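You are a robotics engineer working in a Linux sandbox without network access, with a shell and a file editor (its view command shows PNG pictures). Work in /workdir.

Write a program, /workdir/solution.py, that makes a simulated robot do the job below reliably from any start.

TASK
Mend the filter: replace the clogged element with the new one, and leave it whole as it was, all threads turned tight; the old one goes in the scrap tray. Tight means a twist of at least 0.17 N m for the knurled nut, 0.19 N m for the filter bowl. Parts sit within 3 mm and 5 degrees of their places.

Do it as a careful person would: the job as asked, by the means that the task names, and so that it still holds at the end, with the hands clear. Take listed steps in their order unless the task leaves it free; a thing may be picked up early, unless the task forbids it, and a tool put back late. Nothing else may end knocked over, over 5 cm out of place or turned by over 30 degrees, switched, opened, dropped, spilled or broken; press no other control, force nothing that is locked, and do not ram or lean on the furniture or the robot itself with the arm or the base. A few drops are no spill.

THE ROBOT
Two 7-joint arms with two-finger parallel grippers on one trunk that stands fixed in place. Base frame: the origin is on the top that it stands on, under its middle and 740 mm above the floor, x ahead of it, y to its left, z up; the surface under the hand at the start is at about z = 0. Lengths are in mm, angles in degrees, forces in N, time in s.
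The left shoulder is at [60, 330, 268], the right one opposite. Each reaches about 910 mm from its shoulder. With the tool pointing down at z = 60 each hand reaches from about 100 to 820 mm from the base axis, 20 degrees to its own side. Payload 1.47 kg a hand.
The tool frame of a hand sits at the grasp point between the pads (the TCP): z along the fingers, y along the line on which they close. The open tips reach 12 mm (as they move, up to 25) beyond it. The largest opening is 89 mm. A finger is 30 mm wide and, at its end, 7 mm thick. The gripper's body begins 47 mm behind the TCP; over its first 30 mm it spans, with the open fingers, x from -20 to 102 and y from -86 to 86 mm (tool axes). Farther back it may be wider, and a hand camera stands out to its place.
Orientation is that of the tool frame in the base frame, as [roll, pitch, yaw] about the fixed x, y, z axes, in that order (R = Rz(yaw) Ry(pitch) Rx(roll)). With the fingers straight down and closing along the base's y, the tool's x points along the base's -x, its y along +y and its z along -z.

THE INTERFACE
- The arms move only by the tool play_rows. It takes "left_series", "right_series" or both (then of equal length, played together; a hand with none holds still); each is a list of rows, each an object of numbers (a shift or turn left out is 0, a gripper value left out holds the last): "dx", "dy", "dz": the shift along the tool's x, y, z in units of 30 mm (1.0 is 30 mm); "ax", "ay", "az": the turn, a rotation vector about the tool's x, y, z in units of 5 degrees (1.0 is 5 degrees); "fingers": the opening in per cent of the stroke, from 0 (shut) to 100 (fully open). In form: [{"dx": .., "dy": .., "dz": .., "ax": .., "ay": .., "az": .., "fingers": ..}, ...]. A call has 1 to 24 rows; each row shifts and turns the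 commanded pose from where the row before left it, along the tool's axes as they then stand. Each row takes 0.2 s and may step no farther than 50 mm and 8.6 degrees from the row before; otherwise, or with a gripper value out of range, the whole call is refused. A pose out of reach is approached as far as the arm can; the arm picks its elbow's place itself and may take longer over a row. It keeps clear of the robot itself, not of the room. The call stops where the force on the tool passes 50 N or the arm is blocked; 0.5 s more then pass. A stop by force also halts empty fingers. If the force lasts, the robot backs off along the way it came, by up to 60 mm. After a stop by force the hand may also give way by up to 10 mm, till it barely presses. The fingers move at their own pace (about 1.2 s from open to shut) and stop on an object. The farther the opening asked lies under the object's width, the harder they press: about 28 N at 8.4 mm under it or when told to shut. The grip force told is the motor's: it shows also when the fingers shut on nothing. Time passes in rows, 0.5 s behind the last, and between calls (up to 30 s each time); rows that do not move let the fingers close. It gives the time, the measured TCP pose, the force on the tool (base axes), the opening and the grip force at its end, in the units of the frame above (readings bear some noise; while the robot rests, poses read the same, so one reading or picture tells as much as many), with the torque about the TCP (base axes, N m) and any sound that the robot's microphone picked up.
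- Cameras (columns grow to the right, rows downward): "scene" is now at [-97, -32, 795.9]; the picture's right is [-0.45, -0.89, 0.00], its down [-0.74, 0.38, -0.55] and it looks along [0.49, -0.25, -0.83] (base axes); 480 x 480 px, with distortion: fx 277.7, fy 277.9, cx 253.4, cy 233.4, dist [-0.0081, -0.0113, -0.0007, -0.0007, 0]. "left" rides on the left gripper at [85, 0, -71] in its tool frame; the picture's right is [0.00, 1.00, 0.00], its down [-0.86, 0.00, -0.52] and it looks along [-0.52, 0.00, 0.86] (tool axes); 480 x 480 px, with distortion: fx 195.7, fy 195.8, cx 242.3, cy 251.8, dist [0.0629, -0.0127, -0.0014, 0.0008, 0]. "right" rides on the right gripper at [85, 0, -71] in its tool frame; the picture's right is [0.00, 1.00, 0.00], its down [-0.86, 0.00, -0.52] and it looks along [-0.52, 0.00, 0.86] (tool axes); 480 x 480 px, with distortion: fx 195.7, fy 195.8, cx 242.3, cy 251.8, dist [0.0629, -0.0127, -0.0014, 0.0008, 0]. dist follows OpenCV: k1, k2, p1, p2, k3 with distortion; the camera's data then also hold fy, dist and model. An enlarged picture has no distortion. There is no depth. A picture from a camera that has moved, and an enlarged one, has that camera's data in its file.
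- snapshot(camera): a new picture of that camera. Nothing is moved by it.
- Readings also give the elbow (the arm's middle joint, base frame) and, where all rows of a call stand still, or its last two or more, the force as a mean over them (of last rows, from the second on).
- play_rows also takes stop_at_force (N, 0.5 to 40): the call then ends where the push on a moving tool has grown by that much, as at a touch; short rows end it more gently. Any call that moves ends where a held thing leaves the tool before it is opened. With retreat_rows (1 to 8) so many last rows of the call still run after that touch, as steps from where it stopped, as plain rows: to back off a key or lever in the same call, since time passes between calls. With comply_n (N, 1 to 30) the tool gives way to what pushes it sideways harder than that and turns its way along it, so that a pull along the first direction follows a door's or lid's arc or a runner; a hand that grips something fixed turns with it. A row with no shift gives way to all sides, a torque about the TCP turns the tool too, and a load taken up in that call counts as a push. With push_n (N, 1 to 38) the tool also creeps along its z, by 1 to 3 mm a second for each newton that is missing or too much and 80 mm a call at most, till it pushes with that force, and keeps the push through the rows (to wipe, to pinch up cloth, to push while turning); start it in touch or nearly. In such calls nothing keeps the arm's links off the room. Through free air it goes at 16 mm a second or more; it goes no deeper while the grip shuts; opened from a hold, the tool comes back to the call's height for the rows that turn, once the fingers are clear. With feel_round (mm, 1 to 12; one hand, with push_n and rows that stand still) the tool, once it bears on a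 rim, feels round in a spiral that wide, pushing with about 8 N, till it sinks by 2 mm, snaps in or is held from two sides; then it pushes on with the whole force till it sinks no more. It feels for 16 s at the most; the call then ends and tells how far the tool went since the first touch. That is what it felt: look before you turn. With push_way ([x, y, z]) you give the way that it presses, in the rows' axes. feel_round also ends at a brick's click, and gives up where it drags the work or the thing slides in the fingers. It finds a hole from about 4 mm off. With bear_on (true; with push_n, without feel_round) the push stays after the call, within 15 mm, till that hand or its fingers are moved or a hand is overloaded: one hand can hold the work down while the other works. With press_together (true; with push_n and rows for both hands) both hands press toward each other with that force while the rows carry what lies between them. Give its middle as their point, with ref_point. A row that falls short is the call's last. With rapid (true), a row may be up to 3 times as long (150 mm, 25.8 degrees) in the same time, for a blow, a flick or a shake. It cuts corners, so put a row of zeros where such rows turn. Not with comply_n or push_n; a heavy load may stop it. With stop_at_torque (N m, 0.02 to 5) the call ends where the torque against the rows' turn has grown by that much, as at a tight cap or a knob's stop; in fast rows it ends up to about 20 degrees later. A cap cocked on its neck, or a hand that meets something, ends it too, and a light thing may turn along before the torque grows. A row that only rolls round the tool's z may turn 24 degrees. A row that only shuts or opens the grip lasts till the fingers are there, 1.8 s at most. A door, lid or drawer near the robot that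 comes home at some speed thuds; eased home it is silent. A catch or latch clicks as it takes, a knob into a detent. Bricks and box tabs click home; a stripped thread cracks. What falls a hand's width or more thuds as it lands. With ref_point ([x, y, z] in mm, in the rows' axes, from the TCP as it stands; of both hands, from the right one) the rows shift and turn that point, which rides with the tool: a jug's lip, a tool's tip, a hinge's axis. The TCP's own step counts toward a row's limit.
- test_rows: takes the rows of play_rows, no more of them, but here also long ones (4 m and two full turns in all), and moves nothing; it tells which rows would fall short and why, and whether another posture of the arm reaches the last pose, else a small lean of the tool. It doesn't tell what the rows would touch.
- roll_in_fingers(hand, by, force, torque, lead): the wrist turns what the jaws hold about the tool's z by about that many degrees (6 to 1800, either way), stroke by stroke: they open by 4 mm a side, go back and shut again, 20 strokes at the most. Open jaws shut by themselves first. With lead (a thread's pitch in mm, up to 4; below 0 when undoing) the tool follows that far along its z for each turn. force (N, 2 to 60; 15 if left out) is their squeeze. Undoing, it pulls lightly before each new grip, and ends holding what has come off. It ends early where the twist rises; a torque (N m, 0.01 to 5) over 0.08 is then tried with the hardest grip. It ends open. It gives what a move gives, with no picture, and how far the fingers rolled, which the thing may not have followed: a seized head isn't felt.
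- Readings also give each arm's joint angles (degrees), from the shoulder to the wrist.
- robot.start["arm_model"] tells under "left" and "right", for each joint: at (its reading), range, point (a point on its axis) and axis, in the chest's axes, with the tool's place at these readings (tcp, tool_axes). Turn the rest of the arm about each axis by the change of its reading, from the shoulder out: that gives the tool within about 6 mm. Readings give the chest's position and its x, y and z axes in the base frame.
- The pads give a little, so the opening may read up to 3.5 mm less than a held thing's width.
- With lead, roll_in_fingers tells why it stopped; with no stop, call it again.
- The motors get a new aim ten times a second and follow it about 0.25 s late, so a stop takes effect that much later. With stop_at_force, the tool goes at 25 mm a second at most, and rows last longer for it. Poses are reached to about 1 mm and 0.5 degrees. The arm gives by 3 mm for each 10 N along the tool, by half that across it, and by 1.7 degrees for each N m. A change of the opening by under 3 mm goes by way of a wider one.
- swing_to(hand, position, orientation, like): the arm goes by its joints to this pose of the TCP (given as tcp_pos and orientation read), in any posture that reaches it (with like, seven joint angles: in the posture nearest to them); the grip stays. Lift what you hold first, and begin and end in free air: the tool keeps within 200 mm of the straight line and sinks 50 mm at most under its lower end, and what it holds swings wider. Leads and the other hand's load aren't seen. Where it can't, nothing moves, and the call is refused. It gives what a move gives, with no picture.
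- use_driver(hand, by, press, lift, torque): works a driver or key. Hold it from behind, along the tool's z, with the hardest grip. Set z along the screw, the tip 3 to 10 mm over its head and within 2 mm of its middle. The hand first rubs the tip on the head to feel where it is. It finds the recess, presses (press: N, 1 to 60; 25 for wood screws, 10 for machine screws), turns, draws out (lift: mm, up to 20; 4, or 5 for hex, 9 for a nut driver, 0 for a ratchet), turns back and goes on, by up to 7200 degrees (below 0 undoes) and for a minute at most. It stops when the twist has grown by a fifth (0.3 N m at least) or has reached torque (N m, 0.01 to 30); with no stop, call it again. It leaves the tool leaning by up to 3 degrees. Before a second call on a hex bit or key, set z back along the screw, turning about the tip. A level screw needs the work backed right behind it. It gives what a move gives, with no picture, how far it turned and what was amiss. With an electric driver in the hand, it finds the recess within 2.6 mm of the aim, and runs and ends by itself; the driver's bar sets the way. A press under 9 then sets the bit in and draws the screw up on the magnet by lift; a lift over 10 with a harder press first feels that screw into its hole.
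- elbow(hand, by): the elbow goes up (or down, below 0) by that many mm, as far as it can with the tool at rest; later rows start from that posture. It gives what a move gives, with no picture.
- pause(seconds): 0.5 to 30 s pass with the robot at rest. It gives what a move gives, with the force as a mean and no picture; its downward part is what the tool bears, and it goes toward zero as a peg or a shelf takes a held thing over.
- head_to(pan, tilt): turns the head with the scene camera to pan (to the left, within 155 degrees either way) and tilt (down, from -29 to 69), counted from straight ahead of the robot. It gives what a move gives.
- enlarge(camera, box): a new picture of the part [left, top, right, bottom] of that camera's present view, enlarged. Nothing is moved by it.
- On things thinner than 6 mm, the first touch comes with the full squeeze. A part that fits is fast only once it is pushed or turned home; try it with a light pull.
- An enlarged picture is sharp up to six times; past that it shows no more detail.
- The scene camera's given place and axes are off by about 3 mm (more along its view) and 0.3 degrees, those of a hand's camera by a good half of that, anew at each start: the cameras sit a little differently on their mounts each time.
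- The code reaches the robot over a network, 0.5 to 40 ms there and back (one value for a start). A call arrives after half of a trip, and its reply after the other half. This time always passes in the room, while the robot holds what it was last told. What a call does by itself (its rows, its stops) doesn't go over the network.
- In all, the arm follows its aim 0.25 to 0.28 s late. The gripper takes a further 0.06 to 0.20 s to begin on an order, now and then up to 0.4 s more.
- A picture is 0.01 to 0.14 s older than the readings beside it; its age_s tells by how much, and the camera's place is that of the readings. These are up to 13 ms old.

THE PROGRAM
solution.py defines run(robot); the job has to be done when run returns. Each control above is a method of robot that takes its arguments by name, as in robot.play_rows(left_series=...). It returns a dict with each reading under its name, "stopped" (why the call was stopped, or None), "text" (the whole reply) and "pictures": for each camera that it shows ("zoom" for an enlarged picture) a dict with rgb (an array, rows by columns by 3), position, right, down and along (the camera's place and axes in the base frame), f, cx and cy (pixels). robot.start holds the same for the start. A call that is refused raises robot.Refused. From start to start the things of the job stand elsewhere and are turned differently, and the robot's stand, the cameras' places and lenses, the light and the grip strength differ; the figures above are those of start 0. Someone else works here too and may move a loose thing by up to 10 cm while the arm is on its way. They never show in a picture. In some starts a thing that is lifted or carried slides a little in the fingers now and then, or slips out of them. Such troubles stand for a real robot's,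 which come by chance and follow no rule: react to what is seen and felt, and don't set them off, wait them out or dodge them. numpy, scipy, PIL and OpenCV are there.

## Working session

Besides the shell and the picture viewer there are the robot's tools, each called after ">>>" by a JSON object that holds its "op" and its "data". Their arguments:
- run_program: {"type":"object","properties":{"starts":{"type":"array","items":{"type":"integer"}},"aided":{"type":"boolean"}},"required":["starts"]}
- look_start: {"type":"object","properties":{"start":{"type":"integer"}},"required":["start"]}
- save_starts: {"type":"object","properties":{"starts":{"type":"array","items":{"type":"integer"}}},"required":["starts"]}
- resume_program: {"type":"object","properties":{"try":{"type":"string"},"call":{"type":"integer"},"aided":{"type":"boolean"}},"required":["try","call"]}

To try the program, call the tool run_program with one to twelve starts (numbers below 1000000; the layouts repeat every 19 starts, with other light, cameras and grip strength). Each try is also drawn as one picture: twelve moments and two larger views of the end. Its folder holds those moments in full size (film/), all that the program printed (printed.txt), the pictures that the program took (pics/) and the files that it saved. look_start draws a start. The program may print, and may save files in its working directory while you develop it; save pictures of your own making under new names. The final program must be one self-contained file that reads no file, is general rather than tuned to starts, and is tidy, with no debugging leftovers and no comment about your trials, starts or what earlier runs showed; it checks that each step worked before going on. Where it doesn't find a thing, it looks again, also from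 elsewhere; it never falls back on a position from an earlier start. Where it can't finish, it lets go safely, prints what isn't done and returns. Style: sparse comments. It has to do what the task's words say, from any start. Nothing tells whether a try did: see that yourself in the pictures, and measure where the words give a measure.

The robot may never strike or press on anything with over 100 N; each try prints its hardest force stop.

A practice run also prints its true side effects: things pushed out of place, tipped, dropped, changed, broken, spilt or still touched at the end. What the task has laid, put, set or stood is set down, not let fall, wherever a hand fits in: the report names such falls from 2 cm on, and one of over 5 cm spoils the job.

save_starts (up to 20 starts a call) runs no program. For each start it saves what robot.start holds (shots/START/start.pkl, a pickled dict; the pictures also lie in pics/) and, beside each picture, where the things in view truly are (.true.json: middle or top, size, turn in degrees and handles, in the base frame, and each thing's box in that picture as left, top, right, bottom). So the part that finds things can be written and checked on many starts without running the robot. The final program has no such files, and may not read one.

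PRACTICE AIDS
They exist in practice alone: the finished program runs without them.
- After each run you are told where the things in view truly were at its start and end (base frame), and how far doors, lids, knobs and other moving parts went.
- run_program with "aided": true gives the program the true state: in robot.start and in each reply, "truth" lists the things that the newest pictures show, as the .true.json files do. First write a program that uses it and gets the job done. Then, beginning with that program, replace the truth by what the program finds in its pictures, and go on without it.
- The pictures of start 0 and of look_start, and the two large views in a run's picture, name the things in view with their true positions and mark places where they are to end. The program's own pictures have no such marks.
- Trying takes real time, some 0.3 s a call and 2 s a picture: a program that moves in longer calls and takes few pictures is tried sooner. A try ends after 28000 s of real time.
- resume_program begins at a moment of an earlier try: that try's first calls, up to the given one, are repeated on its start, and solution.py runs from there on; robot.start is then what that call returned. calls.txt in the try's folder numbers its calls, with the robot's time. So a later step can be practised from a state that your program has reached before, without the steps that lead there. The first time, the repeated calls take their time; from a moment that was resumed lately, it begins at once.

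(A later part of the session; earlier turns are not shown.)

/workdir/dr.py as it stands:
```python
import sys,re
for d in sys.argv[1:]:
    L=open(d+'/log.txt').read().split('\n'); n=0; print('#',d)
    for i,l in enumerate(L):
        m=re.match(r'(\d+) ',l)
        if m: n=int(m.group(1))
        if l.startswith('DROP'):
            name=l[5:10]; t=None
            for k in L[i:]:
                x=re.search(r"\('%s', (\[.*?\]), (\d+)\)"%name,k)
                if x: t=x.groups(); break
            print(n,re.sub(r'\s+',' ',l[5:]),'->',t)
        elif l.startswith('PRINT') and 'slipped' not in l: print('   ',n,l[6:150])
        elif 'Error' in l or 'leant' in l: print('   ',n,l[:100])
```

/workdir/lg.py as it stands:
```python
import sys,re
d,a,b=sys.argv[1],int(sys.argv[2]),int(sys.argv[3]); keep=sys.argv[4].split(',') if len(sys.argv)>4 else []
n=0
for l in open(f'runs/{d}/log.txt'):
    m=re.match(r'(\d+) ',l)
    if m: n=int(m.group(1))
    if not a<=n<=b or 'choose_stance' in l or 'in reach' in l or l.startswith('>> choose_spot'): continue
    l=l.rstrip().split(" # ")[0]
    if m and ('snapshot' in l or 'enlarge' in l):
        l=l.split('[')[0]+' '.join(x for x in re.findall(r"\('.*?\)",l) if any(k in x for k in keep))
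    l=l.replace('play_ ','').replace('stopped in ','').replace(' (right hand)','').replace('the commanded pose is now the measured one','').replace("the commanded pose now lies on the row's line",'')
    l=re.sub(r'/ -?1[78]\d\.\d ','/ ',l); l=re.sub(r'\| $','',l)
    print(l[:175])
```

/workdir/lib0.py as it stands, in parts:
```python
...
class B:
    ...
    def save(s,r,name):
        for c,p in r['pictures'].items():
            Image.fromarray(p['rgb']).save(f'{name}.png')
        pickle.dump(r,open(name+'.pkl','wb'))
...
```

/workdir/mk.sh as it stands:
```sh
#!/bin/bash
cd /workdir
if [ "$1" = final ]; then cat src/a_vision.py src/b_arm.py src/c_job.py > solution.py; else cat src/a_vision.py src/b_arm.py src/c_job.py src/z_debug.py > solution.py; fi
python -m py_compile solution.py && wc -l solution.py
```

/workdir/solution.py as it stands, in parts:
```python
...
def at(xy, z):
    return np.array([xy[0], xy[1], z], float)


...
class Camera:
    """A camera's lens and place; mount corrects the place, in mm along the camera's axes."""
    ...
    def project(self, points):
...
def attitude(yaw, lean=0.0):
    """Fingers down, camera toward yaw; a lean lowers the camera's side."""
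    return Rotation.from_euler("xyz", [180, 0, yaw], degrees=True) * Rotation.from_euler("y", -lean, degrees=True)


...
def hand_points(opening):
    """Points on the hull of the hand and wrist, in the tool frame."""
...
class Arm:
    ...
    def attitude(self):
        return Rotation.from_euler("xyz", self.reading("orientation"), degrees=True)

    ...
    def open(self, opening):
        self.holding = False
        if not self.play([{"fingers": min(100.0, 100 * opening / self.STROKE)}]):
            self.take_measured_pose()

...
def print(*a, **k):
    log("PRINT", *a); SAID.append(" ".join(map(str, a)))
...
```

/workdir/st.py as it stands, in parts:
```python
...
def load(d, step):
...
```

>>> {"op": "run_program", "data": {"starts": [0,4,5,8], "aided": true}}

```text
start 0: the program ran to its end; ended at 188 s after 144 calls; force stops 0; side effects: filter bowl is still touched; picture: runs/034_start0/film.png
truly, at the start (base frame, mm): new element middle [438.0, -54.0, 25.0], turned 176.0 degrees; blue end disc middle [335.0, -205.0, 89.0], turned -90.0 degrees; knurled nut middle [335.0, -205.0, 101.0], turned -90.0 degrees; filter bowl middle [335.0, -205.0, 77.0], turned -90.0 degrees; clogged element middle [335.0, -205.0, 59.0], turned -90.0 degrees; scrap tray top [325.0, -395.0, 4.0], turned -90.0 degrees; scrap tray middle [325.0, -395.0, 15.0], turned -90.0 degrees; leaflet middle [596.0, -171.0, 133.0], turned -88.0 degrees; yellow plug middle [367.0, 199.0, 6.0], turned -180.0 degrees
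truly, at the end (base frame, mm): new element middle [438.0, -54.0, 25.0], turned 176.0 degrees; blue end disc middle [335.0, -205.0, 89.0], turned -90.0 degrees; knurled nut middle [335.0, -205.0, 101.0], turned -90.0 degrees; filter bowl middle [204.0, -13.0, 232.0], turned 149.0 degrees; clogged element middle [335.0, -205.0, 59.0], turned -90.0 degrees; scrap tray top [325.0, -395.0, 4.0], turned -90.0 degrees; green plug middle [227.0, 221.0, 6.0], turned 180.0 degrees; yellow plug middle [367.0, 199.0, 6.0], turned -180.0 degrees; purple plug middle [296.0, 251.0, 7.0], turned -180.0 degrees; red plug middle [262.0, 281.0, 6.0], turned 180.0 degrees; blue plug middle [331.0, 299.0, 7.0], turned -180.0 degrees; wiring chart middle [624.0, 465.0, 133.0], turned -90.0 degrees; leaflet middle [596.0, -171.0, 133.0], turned -88.0 degrees
retries 1 ["Stopped: a place is out of the arm's reach. Not done: take off the filter bowl; take off the knurled nut; take off the blue end di", "The hand may not be clear: a place is out of the arm's reach."] t 188.0 n 144 el -329.5 cpu 22

start 4: the program ran to its end; ended at 498 s after 361 calls; force stops 0; side effects: none; picture: runs/034_start4/film.png
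truly, at the start (base frame, mm): new element middle [264.0, -64.0, 25.0], turned -146.0 degrees; blue end disc middle [335.0, -205.0, 89.0], turned -90.0 degrees; knurled nut middle [335.0, -205.0, 101.0], turned -90.0 degrees; filter bowl middle [335.0, -205.0, 77.0], turned -90.0 degrees; clogged element middle [335.0, -205.0, 59.0], turned -90.0 degrees; scrap tray top [325.0, -395.0, 4.0], turned -90.0 degrees; scrap tray middle [325.0, -395.0, 15.0], turned -90.0 degrees; leaflet middle [511.0, -258.0, 133.0], turned -88.0 degrees
truly, at the end (base frame, mm): new element middle [264.0, -64.0, 25.0], turned -146.0 degrees; blue end disc middle [335.0, -205.0, 89.0], turned -90.0 degrees; knurled nut middle [384.0, -166.0, 8.0], turned -130.0 degrees; filter bowl middle [357.0, 26.0, 29.0], turned -152.0 degrees; clogged element middle [335.0, -205.0, 59.0], turned -90.0 degrees; scrap tray top [325.0, -395.0, 4.0], turned -90.0 degrees; leaflet middle [511.0, -258.0, 133.0], turned -88.0 degrees; scrap tray middle [325.0, -395.0, 15.0], turned -90.0 degrees; blue plug middle [331.0, 299.0, 7.0], turned -180.0 degrees; yellow plug middle [367.0, 199.0, 6.0], turned -180.0 degrees; wiring chart middle [624.0, 465.0, 133.0], turned -90.0 degrees; purple plug middle [296.0, 251.0, 7.0], turned -180.0 degrees; red plug middle [262.0, 281.0, 6.0], turned 180.0 degrees
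retries 13 ['Stopped: too many tries. Not done: take off the knurled nut; take off the blue end disc; put the clogged element in the scrap tray'] t 498.1 n 361 el -339.8 cpu 45

start 5: the program ran to its end; ended at 503 s after 374 calls; force stops 0; side effects: none; picture: runs/034_start5/film.png
truly, at the start (base frame, mm): new element middle [192.0, -104.0, 25.0], turned -103.0 degrees; blue end disc middle [285.0, -155.0, 89.0], turned -90.0 degrees; knurled nut middle [285.0, -155.0, 101.0], turned -90.0 degrees; filter bowl middle [285.0, -155.0, 77.0], turned -90.0 degrees; clogged element middle [285.0, -155.0, 59.0], turned -90.0 degrees; scrap tray top [275.0, -345.0, 4.0], turned -90.0 degrees; leaflet middle [516.0, -230.0, 133.0], turned -102.0 degrees; scrap tray middle [275.0, -345.0, 15.0], turned -90.0 degrees; yellow plug middle [317.0, 249.0, 6.0], turned -180.0 degrees
truly, at the end (base frame, mm): new element middle [192.0, -104.0, 25.0], turned -103.0 degrees; blue end disc middle [285.0, -155.0, 89.0], turned -90.0 degrees; knurled nut middle [252.0, -87.0, 8.0], turned -142.0 degrees; filter bowl middle [185.0, 55.0, 43.0], turned -95.0 degrees; clogged element middle [285.0, -155.0, 59.0], turned -90.0 degrees; scrap tray top [275.0, -345.0, 4.0], turned -90.0 degrees; leaflet middle [516.0, -230.0, 133.0], turned -102.0 degrees; scrap tray middle [275.0, -345.0, 15.0], turned -90.0 degrees; yellow plug middle [317.0, 249.0, 6.0], turned -180.0 degrees; green plug middle [177.0, 271.0, 6.0], turned 180.0 degrees; wiring chart middle [574.0, 515.0, 133.0], turned -90.0 degrees; blue plug middle [281.0, 349.0, 7.0], turned -180.0 degrees; purple plug middle [246.0, 301.0, 7.0], turned -180.0 degrees
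retries 13 ['Stopped: too many tries. Not done: take off the knurled nut; take off the blue end disc; put the clogged element in the scrap tray'] t 503.3 n 374 el -379.5 cpu 47

start 8: the program ran to its end; ended at 669 s after 497 calls; force stops 2, the hardest at 50 N; side effects: none; picture: runs/034_start8/film.png
truly, at the start (base frame, mm): new element middle [376.0, -77.0, 25.0], turned 7.0 degrees; blue end disc middle [335.0, -155.0, 89.0], turned -90.0 degrees; knurled nut middle [335.0, -155.0, 101.0], turned -90.0 degrees; filter bowl middle [335.0, -155.0, 77.0], turned -90.0 degrees; clogged element middle [335.0, -155.0, 59.0], turned -90.0 degrees; scrap tray top [325.0, -345.0, 4.0], turned -90.0 degrees; leaflet middle [577.0, -97.0, 133.0], turned -89.0 degrees; scrap tray middle [325.0, -345.0, 15.0], turned -90.0 degrees; yellow plug middle [367.0, 249.0, 6.0], turned -180.0 degrees
truly, at the end (base frame, mm): new element middle [376.0, -77.0, 25.0], turned 7.0 degrees; blue end disc middle [217.0, -85.0, 19.0], turned 48.0 degrees; knurled nut middle [325.0, -15.0, 8.0], turned 163.0 degrees; filter bowl middle [205.0, 36.0, 43.0], turned 103.0 degrees; clogged element middle [325.0, -347.0, 29.0], turned -127.0 degrees; scrap tray top [325.0, -345.0, 4.0], turned -90.0 degrees; scrap tray middle [325.0, -345.0, 15.0], turned -90.0 degrees; leaflet middle [577.0, -97.0, 133.0], turned -89.0 degrees; blue plug middle [331.0, 349.0, 7.0], turned -180.0 degrees; yellow plug middle [367.0, 249.0, 6.0], turned -180.0 degrees; purple plug middle [296.0, 301.0, 7.0], turned -180.0 degrees; red plug middle [262.0, 331.0, 6.0], turned 180.0 degrees
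retries 17 ['Stopped: too many tries. Not done: put the clogged element in the scrap tray; fit the new element; fit the blue end disc; fit the '] t 669.3 n 497 el -326.7 cpu 91
```

```bash
cd /workdir && python dr.py runs/034_* | uniq -f1 -c | cut -c1-170; python lg.py 034_start0 100 144 filt | grep -v "   fit" | cut -c1-140 | tail -48
```

```text
      1 # runs/034_start0
      1 66 filter bowl [ 336.5 -130.4 165.2] rel axis [ 1.4 74.3] lean 0 -> ('[324.0, -68.0, 29.0]', '91')
      1     117 Stopped: a place is out of the arm's reach. Not done: take off the filter bowl; take off the knurled nut; take off the blue end disc; put the cl
      1     142 The hand may not be clear: a place is out of the arm's reach.
      1 # runs/034_start4
      1 71 filter bowl [355.6 25.1 164.8] rel axis [ 20.6 229.5] lean 0 -> ('[363.0, -2.0, 29.0]', '91')
      1 204 knurled nut [355.1 -64.6 129.3] rel axis [ 20.1 139.8] lean 2 -> ('[384.0, -166.0, 8.0]', '0')
     11     221 Trying again: the hand met something at the knurled nut.
      1     357 Stopped: too many tries. Not done: take off the knurled nut; take off the blue end disc; put the clogged element in the scrap tray; fit the new 
      1 # runs/034_start5
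      1 67 filter bowl [260.9 -10. 164.3] rel axis [-23.7 144.6] lean 0 -> ('[207.0, 24.0, 29.0]', '91')
      1 208 knurled nut [271.4 -85.9 129.8] rel axis [-13.2 68.6] lean 0 -> ('[252.0, -87.0, 8.0]', '180')
     11     224 Trying again: the hand met something at the knurled nut.
      1     370 Stopped: too many tries. Not done: take off the knurled nut; take off the blue end disc; put the clogged element in the scrap tray; fit the new 
      1 # runs/034_start8
      1 65 filter bowl [ 334.8 -155.2 155.4] rel axis [-0.1 0.2] lean 0 -> ('[335.0, -155.0, 83.0]', '0')
      1     78 Trying again: the arm was held up (stopped in row 5 (right hand): the force on the tool passed its limit at 50 N (the readings are from after th
      1     95 Trying again: the arm was held up (stopped in row 4 (right hand): the force on the tool passed its limit at 50 N (the readings are from after th
      1 234 knurled nut [ 335.5 -155.3 119.7] rel axis [0.7 0.2] lean 0 -> ('[335.0, -155.0, 107.0]', '0')
      1 285 blue end disc [ 247.7 -107.7 126.5] rel axis [-87.2 47.8] lean 0 -> ('[248.0, -107.0, 19.0]', '90')
      1 337 clogged element [ 324.9 -346.5 58.5] rel axis [ -10. -191.1] lean 0 -> ('[325.0, -347.0, 29.0]', '0')
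     11     352 Trying again: the clogged element isn't where it was.
      1     494 Stopped: too many tries. Not done: put the clogged element in the scrap tray; fit the new element; fit the blue end disc; fit the knurled nut; f
104 swing 147.4 0 197.4 -9.4 179.2 / -15.1 -35.0 F 0.0 0.7 -0.8 Tz 0.04 o 55.1 26.8 J1 1.9 el -287.2 
105 swing 148.5 0 197.7 -8.6 179.1 / 0.2 -34.8 F -0.9 0.1 -0.5 Tz 0.02 o 55.1 26.8 J1 -2.3 el -275.4 
106 swing 149.5 0 199.1 -8.4 174.6 / 0.1 -44.8 F 0.8 -0.4 -0.8 Tz -0.03 o 55.1 27.0 J1 -2.5 el -276.1 
107 swing 150.7 0 198.9 -8.2 174.7 / -15.0 -44.5 F -0.1 -0.2 -0.3 Tz -0.01 o 55.1 26.9 J1 -0.4 el -278.3 
108 swing 151.8 0 199.1 -8.8 174.2 / -30.4 -44.8 F -0.7 0.0 -1.8 Tz 0.03 o 55.1 26.6 J1 -4.7 el -264.4 
109 swing 152.8 0 198.8 -8.0 174.7 / -45.4 -44.7 F -0.1 0.3 -0.6 Tz 0.0 o 55.1 27.0 J1 -11.8 el -239.1 
110 swing_to REFUSED it found no way there; nothing moved {'hand': 'right', 'position': [198.69049435675237, -8.40536860957991, 174.45250842
111 swing 154.0 0 198.7 -8.8 174.6 / -30.1 -44.6 F 0.0 -0.2 -1.3 Tz 0.0 o 55.1 27.1 J1 -4.6 el -262.8 
112 swing 155.1 0 198.4 -7.9 174.3 / -15.2 -44.7 F 0.1 -0.2 -1.2 Tz 0.0 o 55.1 26.8 J1 -0.6 el -279.1 
113 swing 156.2 0 198.9 -8.0 174.5 / 0.2 -44.8 F -0.3 -0.1 -1.2 Tz 0.02 o 55.1 27.4 J1 -2.6 el -275.3 
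114 swing 157.2 0 199.7 -7.1 174.6 / 0.1 -54.8 F 0.2 -0.4 0.0 Tz 0.02 o 55.1 26.7 J1 -3.3 el -272.3 
115 swing 158.3 0 200.1 -7.4 174.2 / -15.2 -54.8 F -0.6 0.2 -0.7 Tz 0.02 o 55.1 26.6 J1 -4.5 el -268.3 
116 swing 159.4 0 200.1 -7.2 174.1 / -30.1 -54.8 F 0.6 0.3 -1.1 Tz -0.01 o 55.1 26.7 J1 -11.7 el -242.7 
117 swing_to REFUSED it found no way there; nothing moved {'hand': 'right', 'position': [199.88437307596683, -7.3939721370682605, 174.452508
PRINT Stopped: a place is out of the arm's reach. Not done: take off the filter bowl; take off the knurled nut; take off the blue end disc; 
== STEP ('g', None) at call 117
>> park
   choose_spot -> [205.1 -14.7   0. ]
118 160.2 1 199.3 -7.4 179.9 / -30.0 -54.8 F -0.4 0.4 -0.5 Tz -0.02 o 55.1 27.0 J1 -11.1 el -243.8 
119 swing 161.3 0 200.2 -7.4 179.6 / -14.9 -54.6 F -0.8 -0.1 -1.4 Tz 0.03 o 55.1 26.5 J1 -4.0 el -267.7 
120 swing 162.4 0 199.4 -7.3 179.5 / -0.1 -54.8 F 0.6 0.1 -0.7 Tz 0.0 o 55.1 28.0 J1 -1.6 el -278.5 
121 swing 164.6 0 151.9 -29.2 179.8 / -0.1 15.0 F -0.2 0.1 -1.9 Tz -0.03 o 55.1 26.6 J1 4.5 el -301.1 
122 snapshot ('filte', [154.0, -29.0, 170.0], 61)
>> approach
123 swing 168.2 0 197.7 -9.2 180.0 / 0.0 -34.7 F 0.4 -0.4 -0.3 Tz 0.0 o 55.1 26.7 J1 -2.0 el -278.1 
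124 swing 169.3 0 197.6 -9.4 179.8 / -15.3 -34.8 F 0.0 0.4 -1.4 Tz 0.01 o 55.1 27.1 J1 1.9 el -287.5 
125 swing 170.4 0 197.9 -9.5 179.5 / -30.1 -34.7 F 0.6 -0.5 -0.5 Tz 0.0 o 55.1 26.6 J1 2.8 el -291.0 
126 swing 171.6 0 197.8 -9.3 179.5 / -45.3 -35.1 F 0.3 0.7 -1.4 Tz -0.02 o 55.1 26.9 J1 -2.4 el -270.6 
127 swing_to REFUSED it found no way there; nothing moved {'hand': 'right', 'position': [197.69038049226415, -9.608714561025465, 179.4395399
128 swing 172.7 0 197.8 -9.4 179.7 / -30.1 -34.8 F 0.8 0.7 -0.3 Tz 0.0 o 55.1 26.7 J1 2.8 el -287.7 
129 swing 173.9 0 197.5 -9.2 179.3 / -15.2 -34.6 F 0.4 0.3 -1.4 Tz 0.01 o 55.1 27.7 J1 1.8 el -286.5 
130 swing 174.9 0 197.2 -9.3 179.7 / 0.2 -34.8 F -0.2 -0.1 -1.3 Tz 0.0 o 55.1 27.0 J1 -2.0 el -278.4 
131 swing 176.0 0 198.9 -8.4 174.2 / 0.1 -44.7 F 0.4 1.1 -0.8 Tz -0.01 o 55.1 27.1 J1 -2.5 el -274.7 
132 swing 177.1 0 198.6 -8.4 174.6 / -15.1 -44.9 F 0.3 0.6 -0.3 Tz -0.01 o 55.1 26.6 J1 -0.3 el -281.5 
133 swing 178.3 0 198.2 -7.6 174.4 / -30.6 -44.6 F -0.2 -0.1 -0.7 Tz -0.02 o 55.1 26.4 J1 -5.1 el -261.4 
134 swing 179.4 0 198.8 -7.8 175.1 / -45.4 -45.0 F 0.2 -0.5 -0.6 Tz -0.03 o 55.1 26.5 J1 -11.9 el -237.0 
135 swing_to REFUSED it found no way there; nothing moved {'hand': 'right', 'position': [198.69049435675237, -8.40536860957991, 174.45250842
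136 swing 180.6 0 198.7 -8.2 174.6 / -30.2 -44.9 F 0.4 -0.1 -0.4 Tz 0.03 o 55.1 26.4 J1 -4.6 el -263.6 
137 swing 181.7 0 198.7 -8.3 174.2 / -15.3 -44.6 F 0.5 -0.2 0.0 Tz 0.01 o 55.1 26.8 J1 -0.3 el -278.4 
138 swing 182.8 0 199.0 -8.7 174.9 / -0.1 -44.9 F -0.1 0.7 -0.2 Tz -0.02 o 55.1 26.9 J1 -2.2 el -276.9 
139 swing 183.8 0 199.7 -7.2 174.6 / 0.3 -54.7 F -0.1 -0.3 -1.3 Tz 0.0 o 55.1 25.8 J1 -3.0 el -275.1 
140 swing 184.9 0 200.1 -7.0 174.1 / -15.0 -54.8 F -0.1 -0.7 -0.4 Tz 0.02 o 55.1 27.3 J1 -4.3 el -266.0 
141 swing 186.0 0 199.7 -7.2 174.6 / -30.4 -55.0 F 0.5 0.1 -1.1 Tz 0.01 o 55.1 26.6 J1 -11.7 el -241.6 
142 swing_to REFUSED it found no way there; nothing moved {'hand': 'right', 'position': [199.88437307596683, -7.3939721370682605, 174.452508
PRINT The hand may not be clear: a place is out of the arm's reach.
== STEP ('<lambda>', None) at call 142
143 187.1 2 200.0 -7.3 194.7 / -30.3 -55.0 F 0.6 0.0 -1.7 Tz 0.01 o 55.1 26.8 J1 -10.1 el -246.0 
144 swing 188.0 0 200.0 -7.7 240.1 / -30.3 -54.8 F -0.3 0.5 -0.7 Tz 0.03 o 55.1 26.9 J1 -8.1 el -254.5 
```

```bash
cd /workdir && python lg.py 034_start4 204 222 knu | grep -v "^>>" | cut -c1-150 | tail -22; echo; python lg.py 034_start5 214 224 knu | grep -v "^>>" | cut -c1-150 | tail -12; echo;  python lg.py 034_start8 65 96 filt | grep -v "^>>" | cut -c1-130
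```

```text
212 snapshot ('knurl', [384.0, -166.0, 8.0], 0)
213 enlarge ('knurl', [384.0, -166.0, 8.0], 0)
   fit knurled nut [ 383.6 -164.4    7.5] [  0.   0. 100.] 0.92
   fit knurled nut [ 383.4 -164.8    7.5] [   0.    0. -100.] 0.59
   fit knurled nut [ 386.9 -160.6   12.4] [-65. -76.   0.] 0.33
   fit knurled nut [ 392.  -166.9   12.4] [-94.  35.   0.] 0.45
   fit knurled nut [ 386.9 -160.6   12.4] [-64. -76.   0.] 0.33
   fit knurled nut [ 389.5 -168.1   12.4] [ 96. -29.   0.] 0.34
   fit knurled nut [ 377.7 -158.3   12.4] [-34.  94.   0.] 0.31
   fit knurled nut [ 387.5 -159.9   12.4] [76. 65.  0.] 0.28
214 305.2 1 354.9 -64.5 250.2 / 0.0 -38.0 F -0.4 0.2 0.0 Tz -0.02 o 46.6 0.1 J1 -32.6 el -208.3 
215 swing 307.3 0 373.2 -114.9 198.0 / 0.0 19.3 F -0.1 0.7 -0.1 Tz 0.02 o 46.6 0.0 J1 -31.9 el -220.9 
216 swing 309.2 0 383.5 -164.9 146.4 / 0.1 77.2 F 0.8 0.2 0.3 Tz 0.01 o 46.6 0.0 J1 -29.3 el -248.2 
   stance w -50 lean 0
218 313.3 17 383.8 -164.4 64.7 / 0.1 77.1 F 0.5 0.0 0.4 Tz 0.02 o 46.6 0.1 J1 -43.3 el -285.6 
219 enlarge ('knurl', [384.0, -166.0, 8.0], 0)
   fit knurled nut [ 383.9 -164.8    7.5] [  0.   0. 100.] 0.85
220 314.3 1 384.0 -164.6 64.9 / 0.1 77.1 F 0.8 -0.8 -0.9 Tz -0.01 o 46.6 0.0 J1 -43.2 el -285.6 
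221 315.5 8 383.4 -165.1 57.1 / 0.2 77.0 F -0.4 -0.7 1.9 Tz 0.02 o 46.6 0.8 J1 -47.1 el -299.0 | row 4: the force on the tool changed by as much as wa
PRINT Trying again: the hand met something at the knurled nut.
== STEP ('lay_aside', 'knurled nut') at call 221
222 316.6 2 384.1 -164.2 77.7 / -0.1 77.1 F 0.8 0.4 0.3 Tz 0.04 o 46.6 0.1 J1 -39.7 el -268.2 

   fit knurled nut [258.6 -82.7  12.4] [59. 81.  0.] 0.46
217 296.9 1 271.4 -85.9 250.2 / -0.1 -30.7 F -0.1 -1.1 0.1 Tz -0.03 o 46.9 0.1 J1 -5.9 el -275.4 
218 swing 298.9 0 260.3 -85.7 199.1 / 5.1 40.3 F -0.1 0.2 0.3 Tz 0.01 o 46.9 0.0 J1 -1.9 el -289.2 
219 swing 300.7 0 250.0 -85.2 148.3 / 10.0 112.0 F 0.6 0.0 -0.8 Tz 0.01 o 46.9 0.1 J1 12.5 el -318.4 
   stance w -60 lean 10
221 304.7 17 250.3 -85.9 65.8 / 10.0 111.8 F 0.8 -0.3 0.4 Tz 0.02 o 46.9 0.1 J1 5.4 el -291.7 
222 enlarge ('knurl', [252.0, -87.0, 8.0], 180)
   fit knurled nut [251.7 -86.    7.5] [   0.    0. -100.] 0.78
223 305.5 1 250.9 -84.8 65.9 / 10.0 111.8 F 0.1 -0.1 0.0 Tz 0.01 o 46.9 0.0 J1 5.2 el -291.4 
224 307.6 8 251.3 -83.7 40.6 / 10.1 111.7 F -1.4 0.6 2.0 Tz 0.03 o 46.9 0.1 J1 -0.5 el -287.3 | row 8: the force on the tool changed by as much as was
PRINT Trying again: the hand met something at the knurled nut.
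== STEP ('lay_aside', 'knurled nut') at call 224

65 93.6 7 334.8 -155.4 182.6 / -0.2 119.1 F -0.1 0.5 -0.3 Tz 0.02 o 54.1 28.1 J1 9.2 el -323.8 
DROP filter bowl [ 334.8 -155.2  155.4] rel axis [-0.1  0.2] lean 0
66 94.7 1 334.8 -155.3 182.6 / -0.2 119.6 F -0.7 -0.4 -0.2 Tz -0.02 o 65.7 0.1 J1 9.3 el -326.7 
67 96.5 1 334.8 -155.3 182.5 / -0.2 119.6 F -0.1 -0.3 0.2 Tz -0.01 o 0.2 20.5 J1 9.3 el -324.9 
68 97.6 3 334.8 -155.3 182.5 / -0.2 119.6 F 0.4 -0.4 0.4 Tz 0.04 o 0.2 20.6 J1 9.3 el -324.9 
69 99.3 1 334.8 -155.3 182.4 / -0.2 119.6 F -0.8 -0.5 -0.2 Tz -0.01 o 65.6 0.1 J1 9.3 el -324.9 
PRINT Trying again: the part slipped out of the fingers.
== STEP ('lay_aside', 'filter bowl') at call 69
70 100.6 1 334.8 -155.3 182.4 / -0.2 119.6 F -0.4 0.5 0.9 Tz 0.0 o 88.8 0.0 J1 9.3 el -324.9 
71 swing 103.0 0 334.9 -155.4 169.9 / -0.2 22.3 F -0.1 0.7 0.3 Tz 0.01 o 88.8 0.1 J1 -15.8 el -255.4 
72 enlarge ('filte', [335.0, -155.0, 83.0], 0)
   fit filter bowl [ 334.8 -155.3   82.5] [  0.   0. 100.] 0.52
   find_on_rod -> True
73 104.5 1 334.9 -155.4 169.9 / -0.2 22.4 F -0.3 -0.7 -0.4 Tz 0.0 o 77.7 0.1 J1 -15.8 el -255.4 
74 swing 107.0 0 334.7 -155.2 158.7 / -0.2 -72.5 F 0.3 -1.0 0.9 Tz 0.02 o 77.7 0.0 J1 -28.9 el -203.7 
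   stance w 105 lean 0
76 109.6 10 334.6 -155.2 109.3 / -0.2 -72.4 F 0.5 0.3 -0.1 Tz 0.01 o 77.7 0.0 J1 -31.6 el -205.2 
77 111.4 1 335.1 -155.2 109.2 / -0.2 -72.4 F 0.4 -0.5 -0.1 Tz 0.02 o 54.2 26.7 J1 -31.7 el -205.2 
   hold [-0.1  0.  69.7] -0.2
78 112.8 9 335.4 -154.9 108.7 / 0.0 -6.4 F 0.7 -0.8 -0.5 Tz -0.09 o 55.0 26.4 J1 -20.6 el -251.3 | row 5: the force on the tool pa
PRINT Trying again: the arm was held up (row 5: the force on the tool passed its limit at 50 N (the readings are from after the st
79 114.0 1 335.1 -154.9 108.6 / 0.0 -6.4 F 0.0 0.2 -0.4 Tz 0.01 o 73.4 0.0 J1 -20.6 el -254.9 |  stops so far: 1, the hardest at 5
== STEP ('lay_aside', 'filter bowl') at call 79
80 115.1 2 334.9 -155.1 129.1 / -0.1 -6.4 F 0.5 -0.1 0.9 Tz 0.0 o 73.4 0.0 J1 -18.6 el -252.3 |  stops so far: 1, the hardest at 5
81 swing 116.1 0 335.5 -154.6 158.4 / -0.2 -6.4 F -0.4 -0.1 0.3 Tz -0.01 o 73.4 0.1 J1 -20.7 el -244.3 |  stops so far: 1, the har
82 117.0 1 335.5 -154.7 158.2 / -0.1 -6.4 F -0.2 -0.8 -0.5 Tz 0.05 o 77.4 0.0 J1 -20.7 el -244.3 |  stops so far: 1, the hardest a
83 swing 119.0 0 335.0 -155.5 158.5 / -0.1 -72.7 F 0.3 -0.4 -0.2 Tz 0.03 o 77.4 0.0 J1 -28.3 el -203.7 |  stops so far: 1, the har
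   stance w 105 lean 0
85 121.5 10 335.3 -155.0 109.3 / 0.0 -72.6 F -0.1 -0.4 0.3 Tz -0.03 o 77.4 0.0 J1 -31.3 el -204.9 |  stops so far: 1, the hardest 
86 123.4 1 335.1 -155.1 109.3 / 0.0 -72.6 F 0.0 -0.4 0.1 Tz 0.03 o 53.9 27.6 J1 -31.2 el -209.1 |  stops so far: 1, the hardest at
   hold [ 0.2  0.  69.8] -0.0
87 126.4 9 335.6 -156.0 109.0 / 0.2 118.1 F 1.3 -3.7 -0.2 Tz -0.77 o 55.8 26.4 J1 2.8 el -304.7 |  stops so far: 1, the hardest at
88 127.4 3 335.6 -156.1 109.0 / 0.2 118.1 F 0.6 -0.3 0.3 Tz -0.35 o 55.8 26.9 J1 2.8 el -304.7 | row 3: the force on the tool chan
89 128.1 1 335.6 -156.1 109.0 / 0.0 118.2 F 0.6 -3.3 0.7 Tz -0.5 o 55.8 26.2 J1 2.9 el -304.7 |  stops so far: 1, the hardest at 5
90 129.2 1 335.0 -154.7 108.8 / 0.0 119.2 F 0.1 0.0 -0.1 Tz 0.03 o 67.9 0.1 J1 3.1 el -308.1 |  stops so far: 1, the hardest at 50
91 130.0 1 334.2 -155.7 109.7 / 0.0 119.2 F 0.7 0.8 -0.4 Tz -0.01 o 67.9 0.1 J1 3.2 el -306.5 |  stops so far: 1, the hardest at 5
92 132.3 9 334.1 -155.8 109.6 / 0.0 -72.9 F -1.0 -0.2 0.2 Tz -0.04 o 67.9 0.1 J1 -30.4 el -212.1 |  stops so far: 1, the hardest a
93 133.0 1 334.3 -155.6 109.8 / 0.1 -72.6 F 0.4 -0.7 -0.9 Tz 0.01 o 67.9 0.1 J1 -30.3 el -214.8 |  stops so far: 1, the hardest at
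94 134.8 1 335.3 -155.4 110.1 / 0.1 -72.6 F 0.3 0.2 0.2 Tz 0.0 o 53.8 26.9 J1 -30.4 el -214.8 |  stops so far: 1, the hardest at 5
   hold [ 0.   0.  69.8] 0.1
95 136.1 9 336.2 -155.7 109.7 / 0.0 -24.3 F 0.4 0.7 0.4 Tz -0.03 o 55.9 26.2 J1 -22.0 el -251.0 | row 4: the force on the tool pas
PRINT Trying again: the arm was held up (row 4: the force on the tool passed its limit at 50 N (the readings are from after the st
96 137.4 1 336.2 -155.7 109.7 / 0.0 -24.3 F -0.2 0.7 0.2 Tz -0.03 o 74.1 0.1 J1 -22.0 el -251.0 |  stops so far: 2, the hardest at
== STEP ('lay_aside', 'filter bowl') at call 96
```

```bash
cd /workdir && python lg.py 034_start8 338 352 clog | grep -v "^>>" | cut -c1-130 | tail -14; cat pm.py; ls runs/034_start4/p02[0-2]* runs/034_start5/p02[0-2]* runs/034_start8/p03[3-5]* | tr '\n' ' ' | sed 's#runs/034_##g'
```

```text
346 snapshot ('clogg', [325.0, -347.0, 29.0], 0)
347 enlarge ('clogg', [325.0, -347.0, 29.0], 0)
   fit clogged element [ 324.8 -346.6   29. ] [  0.   0. 100.] 0.93
   fit clogged element [ 340.1 -340.1   22. ] [ 99. -14.   0.] 0.31
   fit clogged element [ 341.  -341.5   22. ] [-98.  20.   0.] 0.57
   fit clogged element [ 326.4 -349.5   22. ] [-47.  88.   0.] 0.19
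348 476.2 1 339.3 -347.7 250.1 / 0.0 -83.7 F 0.0 -0.1 -0.6 Tz 0.01 o 57.9 0.1 J1 -45.2 el -178.2 |  stops so far: 2, the hardest a
349 swing 478.4 0 324.4 -346.7 145.7 / 0.2 -13.3 F -1.2 0.2 0.1 Tz -0.03 o 57.9 0.0 J1 -39.0 el -199.0 |  stops so far: 2, the har
   stance w 10 lean 0
351 480.7 9 324.5 -346.5 102.7 / 0.2 -13.5 F 0.3 -0.3 -0.6 Tz 0.01 o 57.9 0.1 J1 -38.8 el -216.3 |  stops so far: 2, the hardest a
352 enlarge ('clogg', [325.0, -347.0, 29.0], 0)
   fit clogged element [ 325.  -347.2   29. ] [  0.   0. 100.] 0.85
PRINT Trying again: the clogged element isn't where it was.
== STEP ('discard_old', None) at call 352
import sys,pickle,glob
from PIL import Image, ImageDraw
out=sys.argv[1]; cols=int(sys.argv[2]); S=int(sys.argv[3]); fs=sys.argv[4:]
rows=(len(fs)+cols-1)//cols
W=Image.new('RGB',(S*cols,S*rows))
for i,f in enumerate(fs):
    if f.endswith('pkl'):
        r=pickle.load(open(f,'rb')); im=Image.fromarray(list(r['pictures'].values())[0]['rgb'])
    else: im=Image.open(f).convert('RGB')
    im=im.resize((S,S),Image.LANCZOS)
    ImageDraw.Draw(im).text((3,3),f[-32:],fill=(255,255,0))
    W.paste(im,(S*(i%cols),S*(i//cols)))
W.save(out)
start4/p0200.pkl start4/p0203.pkl start4/p0212.pkl start4/p0213.pkl start4/p0219.pkl start4/p0226.pkl start4/p0227.pkl start5/p0205.pkl start5/p0215.pkl start5/p0216.pkl start5/p0222.pkl start8/p0333.pkl start8/p0336.pkl start8/p0346.pkl start8/p0347.pkl start8/p0352.pkl start8/p0357.pkl start8/p0358.pkl 
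```

```bash
cd /workdir && python pm.py pics/m1.png 3 420 runs/034_start4/p0212.pkl runs/034_start4/p0213.pkl runs/034_start5/p0215.pkl runs/034_start5/p0216.pkl runs/034_start8/p0347.pkl runs/034_start8/p0352.pkl
```

```text
(no output)
```

View /workdir/pics/m1.png

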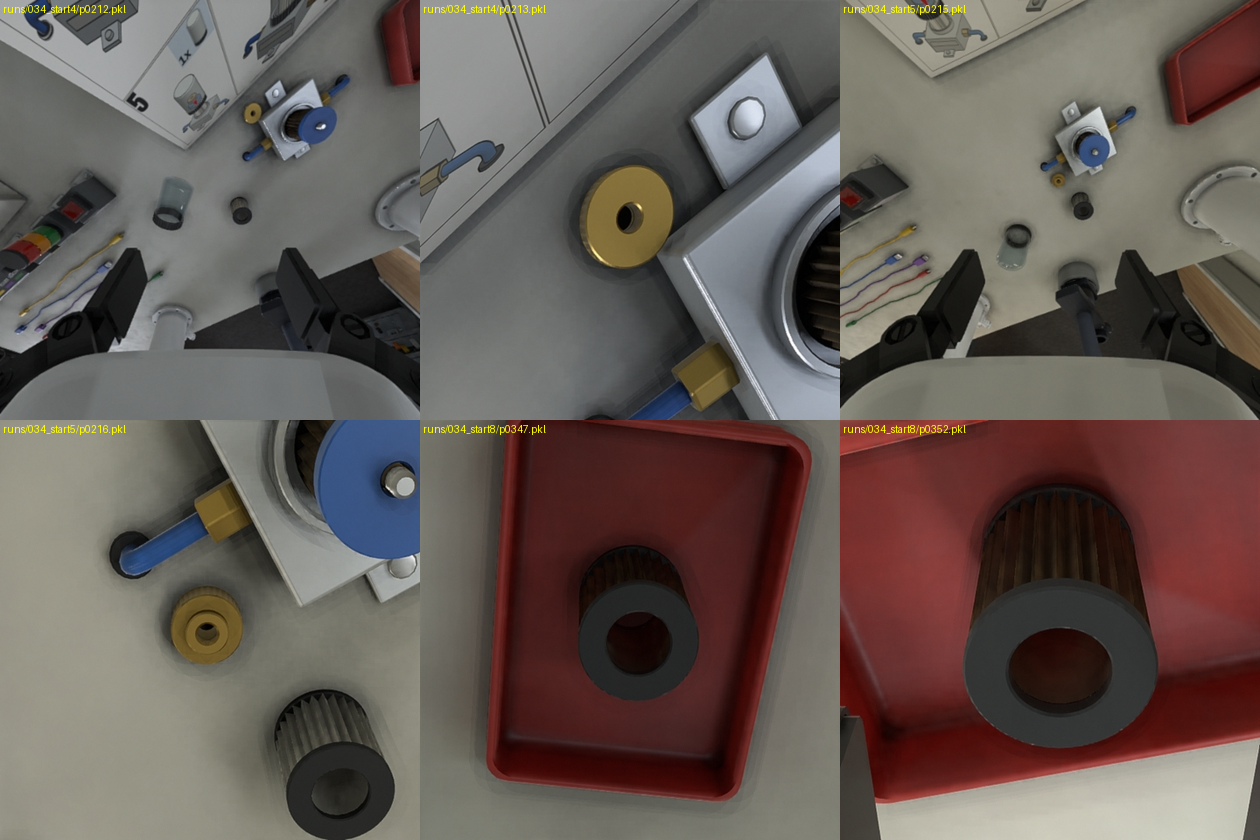

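```bash
cd /workdir && grep -n "left the tool" runs/*/log.txt | cut -d'#' -f1 | cut -c1-200; python lg.py 023_start7 186 198 | grep -E "^[0-9]+ " | cut -c1-90; grep -B7 -m1 "slipped" runs/014_start3/log.txt | cut -d'#' -f1 | cut -c1-170; grep -h -A1 "DROP\|left the" runs/021_start7/*.txt | head
```

```text
runs/014_start3/log.txt:229:183 play_ 262.2 9 405.4 -84.5 71.7 / 180.0 -0.1 95.3 F 0.1 0.4 1.2 Tz -0.02 o 0.0 20.1 J3 49.5 el -311.9 | stopped in row 4 (right hand): the held thing left the tool; the 
runs/014_start3/log.txt:271:203 play_ 279.8 4 406.8 -85.4 81.9 / 179.8 1.5 95.5 F -0.4 0.4 0.8 Tz 0.0 o 0.0 14.6 J3 53.5 el -312.4 | stopped in row 2 (right hand): the held thing left the tool; the co
runs/014_start3/log.txt:272:PRINT take off the blue end disc: the arm was stopped on its way (stopped in row 2 (right hand): the held thing left the tool; the commanded pose is now the measured one); 
runs/021_start7/log.txt:96:66 swing 94.3 0 294.9 -4.5 197.7 / -180.0 23.4 76.5 F -1.3 0.1 0.0 Tz 0.0 o 0.0 17.9 J1 -50.4 el -186.5 | stopped (right hand): the held thing left the tool; the commanded p
runs/023_start7/log.txt:308:198 play_ 277.9 19 411.8 -25.5 77.0 / -179.9 -0.2 50.5 F 0.2 -0.3 1.0 Tz 0.01 o 0.0 22.7 J1 -73.5 el -150.9 | stopped in row 17 (right hand): the held thing left the tool; 
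187 264.4 8 284.1 -154.3 110.0 / 0.3 28.1 F -0.1 0.1 0.1 Tz 0.02 o 58.2 0.0 J1 -5.9 el -27
188 265.7 1 284.0 -154.8 110.7 / 0.0 28.1 F 1.0 -1.9 0.4 Tz 0.0 o 36.8 27.6 J1 -5.6 el -28
189 enlarge 
190 267.0 3 284.0 -153.5 136.9 / 0.0 28.1 F 0.6 -0.2 -0.8 Tz 0.04 o 36.8 28.0 J1 -4.7 el -
191 267.8 1 284.3 -154.0 148.3 / 0.0 28.1 F -0.2 0.2 0.1 Tz -0.02 o 36.8 27.6 J1 -4.5 el -
192 swing 269.0 0 326.9 -87.7 148.5 / -0.3 9.4 F 0.6 0.1 -0.6 Tz 0.02 o 36.8 27.8 J1 -25.2
193 swing 271.1 0 359.5 -16.0 148.8 / -0.2 -9.4 F -0.1 -0.6 -0.3 Tz -0.02 o 36.8 27.4 J1 -
194 snapshot 
195 swing 273.8 0 414.1 -25.8 148.9 / -0.2 50.6 F -0.2 0.7 0.2 Tz 0.0 o 36.8 27.9 J1 -63.3
197 enlarge 
198 277.9 19 411.8 -25.5 77.0 / -0.2 50.5 F 0.2 -0.3 1.0 Tz 0.01 o 0.0 22.7 J1 -73.5 el -1
>> set_down
>> measure_hold
181 enlarge [('new e', [192.0, -163.0, 25.0], 0), ('blue ', [405.0, -85.0, 126.0], 0), ('knurl', [337.0, -63.0, 8.0], 0), ('filte', [205.0, -15.0, 43.0], 0), ('clogg', [3
   fit blue end disc [404.8 -86.  124.6] [  0.  -1. 100.] 0.83
   hold [-1.1  0.  26.4] 0.2 mid [404.8 -86.  124.6] True
182 play_ 261.0 4 404.4 -85.1 81.3 / 180.0 -0.1 95.4 F 1.1 0.4 -0.6 Tz 0.0 o 35.1 0.1 J3 50.9 el -310.4 | 
183 play_ 262.2 9 405.4 -84.5 71.7 / 180.0 -0.1 95.3 F 0.1 0.4 1.2 Tz -0.02 o 0.0 20.1 J3 49.5 el -311.9 | stopped in row 4 (right hand): the held thing left the tool; th
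PRINT take off the blue end disc: the part slipped out of the fingers; trying again
66 swing 94.3 0 294.9 -4.5 197.7 / -180.0 23.4 76.5 F -1.3 0.1 0.0 Tz 0.0 o 0.0 17.9 J1 -50.4 el -186.5 | stopped (right hand): the held thing left the tool; the commanded pose is now the measured one heard: thud # [-50.4, -28.1, 98.5, 112.1, 15.5, 85.0, -36.7] [5.5, -186.5, 521.7]
67 play_ 96.0 1 294.8 -4.6 197.6 / -180.0 23.4 76.5 F 0.6 0.0 -0.2 Tz 0.0 o 66.3 0.1 J1 -50.4 el -186.5 |  # [-50.4, -28.1, 98.4, 112.1, 15.5, 85.0, -36.8] [5.5, -186.5, 521.7]
```

```bash
cd /workdir && ./mk.sh final && cat > ortho.py <<'EOF'
import sys,pickle,numpy as np,cv2
from solution import *
from PIL import Image,ImageDraw
def ortho(f,axis,z,span=100,k=3):
    p=list(pickle.load(open(f,'rb'))['pictures'].values())[0]; c=Camera(p)
    t=np.arange(-span,span,1/k); Yg,Xg=np.meshgrid(-t,-t); P=np.dstack([Xg+axis[0],Yg+axis[1],0*Xg+z]); uv=np.nan_to_num(c.project(P),nan=-9).astype(np.float32)
    im=Image.fromarray(cv2.remap(p['rgb'],uv[...,0],uv[...,1],cv2.INTER_CUBIC)); d=ImageDraw.Draw(im)
    for a in range(-80,81,20):
        for b in range(-80,81,20): x,y=(span-b)*k,(span-a)*k; d.ellipse([x-1,y-1,x+1,y+1],fill=(255,0,0))
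    d.text((3,3),f'{f[5:]} z{z} eye{(c.eye-at(axis,0)).round()}',fill=(255,255,0)); return im
ims=[ortho('runs/034_start4/p0213.pkl',(335,-205),34,k=2),ortho('runs/034_start4/p0213.pkl',(335,-205),4,k=2),ortho('runs/034_start5/p0216.pkl',(285,-155),34,k=2),ortho('runs/034_start5/p0216.pkl',(285,-155),17,k=2),ortho('runs/034_start5/p0215.pkl',(285,-155),34,k=2),ortho('runs/034_start5/p0215.pkl',(285,-155),0,k=2)]
W=Image.new('RGB',(1200,800))
for i,im in enumerate(ims): W.paste(im,(400*(i%3),400*(i//3)))
W.save('pics/m1.png')
EOF
python ortho.py; python - <<'EOF'
import json,glob
for f in sorted(glob.glob('/workdir/shots/0/pics/*scene*.true.json')):
    d=json.load(open(f)); d=d if isinstance(d,list) else d.get('things',d)
    print([(t['name'],t.get('size')) for t in d])
EOF
```

```text
1211 solution.py
[('new element', [36.0, 36.0, 50.0]), ('blue end disc', [37.0, 37.0, 9.0]), ('knurled nut', [25.0, 25.0, 15.0]), ('filter bowl', [58.0, 58.0, 86.0]), ('clogged element', [36.0, 36.0, 50.0]), ('scrap tray', [112.0, 82.0]), ('scrap tray', [120.0, 90.0, 30.0]), ('leaflet', [420.0, 193.0, 265.0]), ('yellow plug', [13.0, 13.0, 52.0])]
```

View /workdir/pics/m1.png

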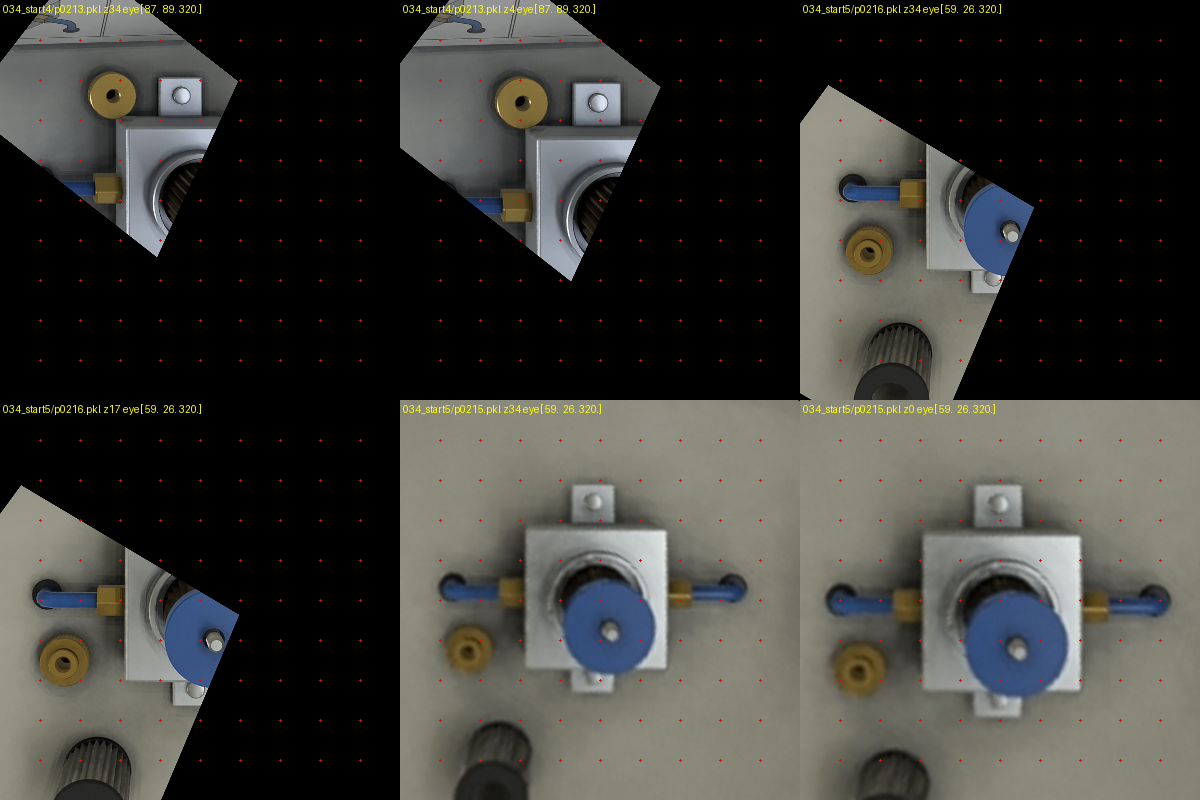

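```bash
cd /workdir && ./mk.sh final && cat >> solution.py <<'EOF'

import pickle
def run(robot):
    def go(hand, p, yaw, lean):
        try: return robot.swing_to(hand=hand, position=list(map(float,p)), orientation=attitude(yaw, lean).as_euler("xyz", degrees=True).tolist())
        except robot.Refused as e: print(hand, p, yaw, lean, str(e)[:60])
    go("left", (380, 200, 380), 90, 0)
    go("left", (380, 200, 330), 90, 59)
    n = 0
    for p, yaw, lean, f in (((380, -20, 350), 0, 0, 50), ((380, -20, 350), -90, 0, 50), ((380, -20, 350), -90, 0, 100), ((380, -20, 400), -90, 80, 50)):
        go("right", p, yaw, lean)
        r = robot.play_rows(right_series=[{"fingers": f}])
        s = robot.enlarge(camera="left", box=[110, 20, 380, 290])
        pickle.dump({"pictures": s["pictures"], "r": {k: v for k, v in r.items() if k != "pictures"}}, open(f"h{n}.pkl", "wb")); n += 1
EOF
```

```text
1211 solution.py
```

>>> {"op": "run_program", "data": {"starts": [0], "aided": true}}

```text
start 0: the program ran to its end; ended at 19 s after 14 calls; force stops 0; side effects: none; picture: runs/035_start0/film.png
truly, at the start (base frame, mm): new element middle [438.0, -54.0, 25.0], turned 176.0 degrees; blue end disc middle [335.0, -205.0, 89.0], turned -90.0 degrees; knurled nut middle [335.0, -205.0, 101.0], turned -90.0 degrees; filter bowl middle [335.0, -205.0, 77.0], turned -90.0 degrees; clogged element middle [335.0, -205.0, 59.0], turned -90.0 degrees; scrap tray top [325.0, -395.0, 4.0], turned -90.0 degrees; scrap tray middle [325.0, -395.0, 15.0], turned -90.0 degrees; leaflet middle [596.0, -171.0, 133.0], turned -88.0 degrees; yellow plug middle [367.0, 199.0, 6.0], turned -180.0 degrees
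truly, at the end (base frame, mm): new element middle [438.0, -54.0, 25.0], turned 176.0 degrees; blue end disc middle [335.0, -205.0, 89.0], turned -90.0 degrees; knurled nut middle [335.0, -205.0, 101.0], turned -90.0 degrees; filter bowl middle [335.0, -205.0, 77.0], turned -90.0 degrees; clogged element middle [335.0, -205.0, 59.0], turned -90.0 degrees; scrap tray top [325.0, -395.0, 4.0], turned -90.0 degrees; yellow plug middle [367.0, 199.0, 6.0], turned -180.0 degrees; purple plug middle [296.0, 251.0, 7.0], turned -180.0 degrees; blue plug middle [331.0, 299.0, 7.0], turned -180.0 degrees; red plug middle [262.0, 281.0, 6.0], turned 180.0 degrees; green plug middle [227.0, 221.0, 6.0], turned 180.0 degrees; wiring chart middle [624.0, 465.0, 133.0], turned -90.0 degrees; leaflet middle [596.0, -171.0, 133.0], turned -88.0 degrees
```

```bash
cd /workdir && cat > hv.py <<'EOF'
import sys,pickle,numpy as np,cv2
from solution import *
from PIL import Image,ImageDraw
W=Image.new('RGB',(1200,1200))
for n in range(4):
    d=pickle.load(open(f'runs/035_start0/h{n}.pkl','rb')); p=d['pictures']['zoom']; c=Camera(p); r=d['r']
    R=Rotation.from_euler('xyz',r['right_orientation'],degrees=True); im=Image.fromarray((255*(p['rgb']/255)**0.6).astype(np.uint8)).resize((600,600),Image.LANCZOS); k=600/p['rgb'].shape[0]; dr=ImageDraw.Draw(im)
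    if len(sys.argv)>1: P=hand_points(r['right_opening'])
    elif n==0: P=np.array([(x,0,z) for x in range(-60,141,20) for z in range(-160,41,20)])
    elif n<3: P=np.array([(0,y,z) for y in range(-100,101,20) for z in range(-160,41,20)])
    else: P=np.array([(x,y,-50) for y in range(-100,101,20) for x in range(-60,141,20)])
    for q,(u,v) in zip(P,c.project(np.array(r['right_tcp_pos'])+R.apply(P))*k):
        z=1 if len(sys.argv)>1 else 1.5
        if np.isfinite(u): dr.ellipse([u-z,v-z,u+z,v+z],fill=(0,255,0) if (q==0).sum()>=2 or (n==3 and (q[:2]==0).any()) else (255,0,0))
    W.paste(im,(600*(n%2),600*(n//2)))
W.save('pics/m1.png')
EOF
python hv.py
```

```text
(no output)
```

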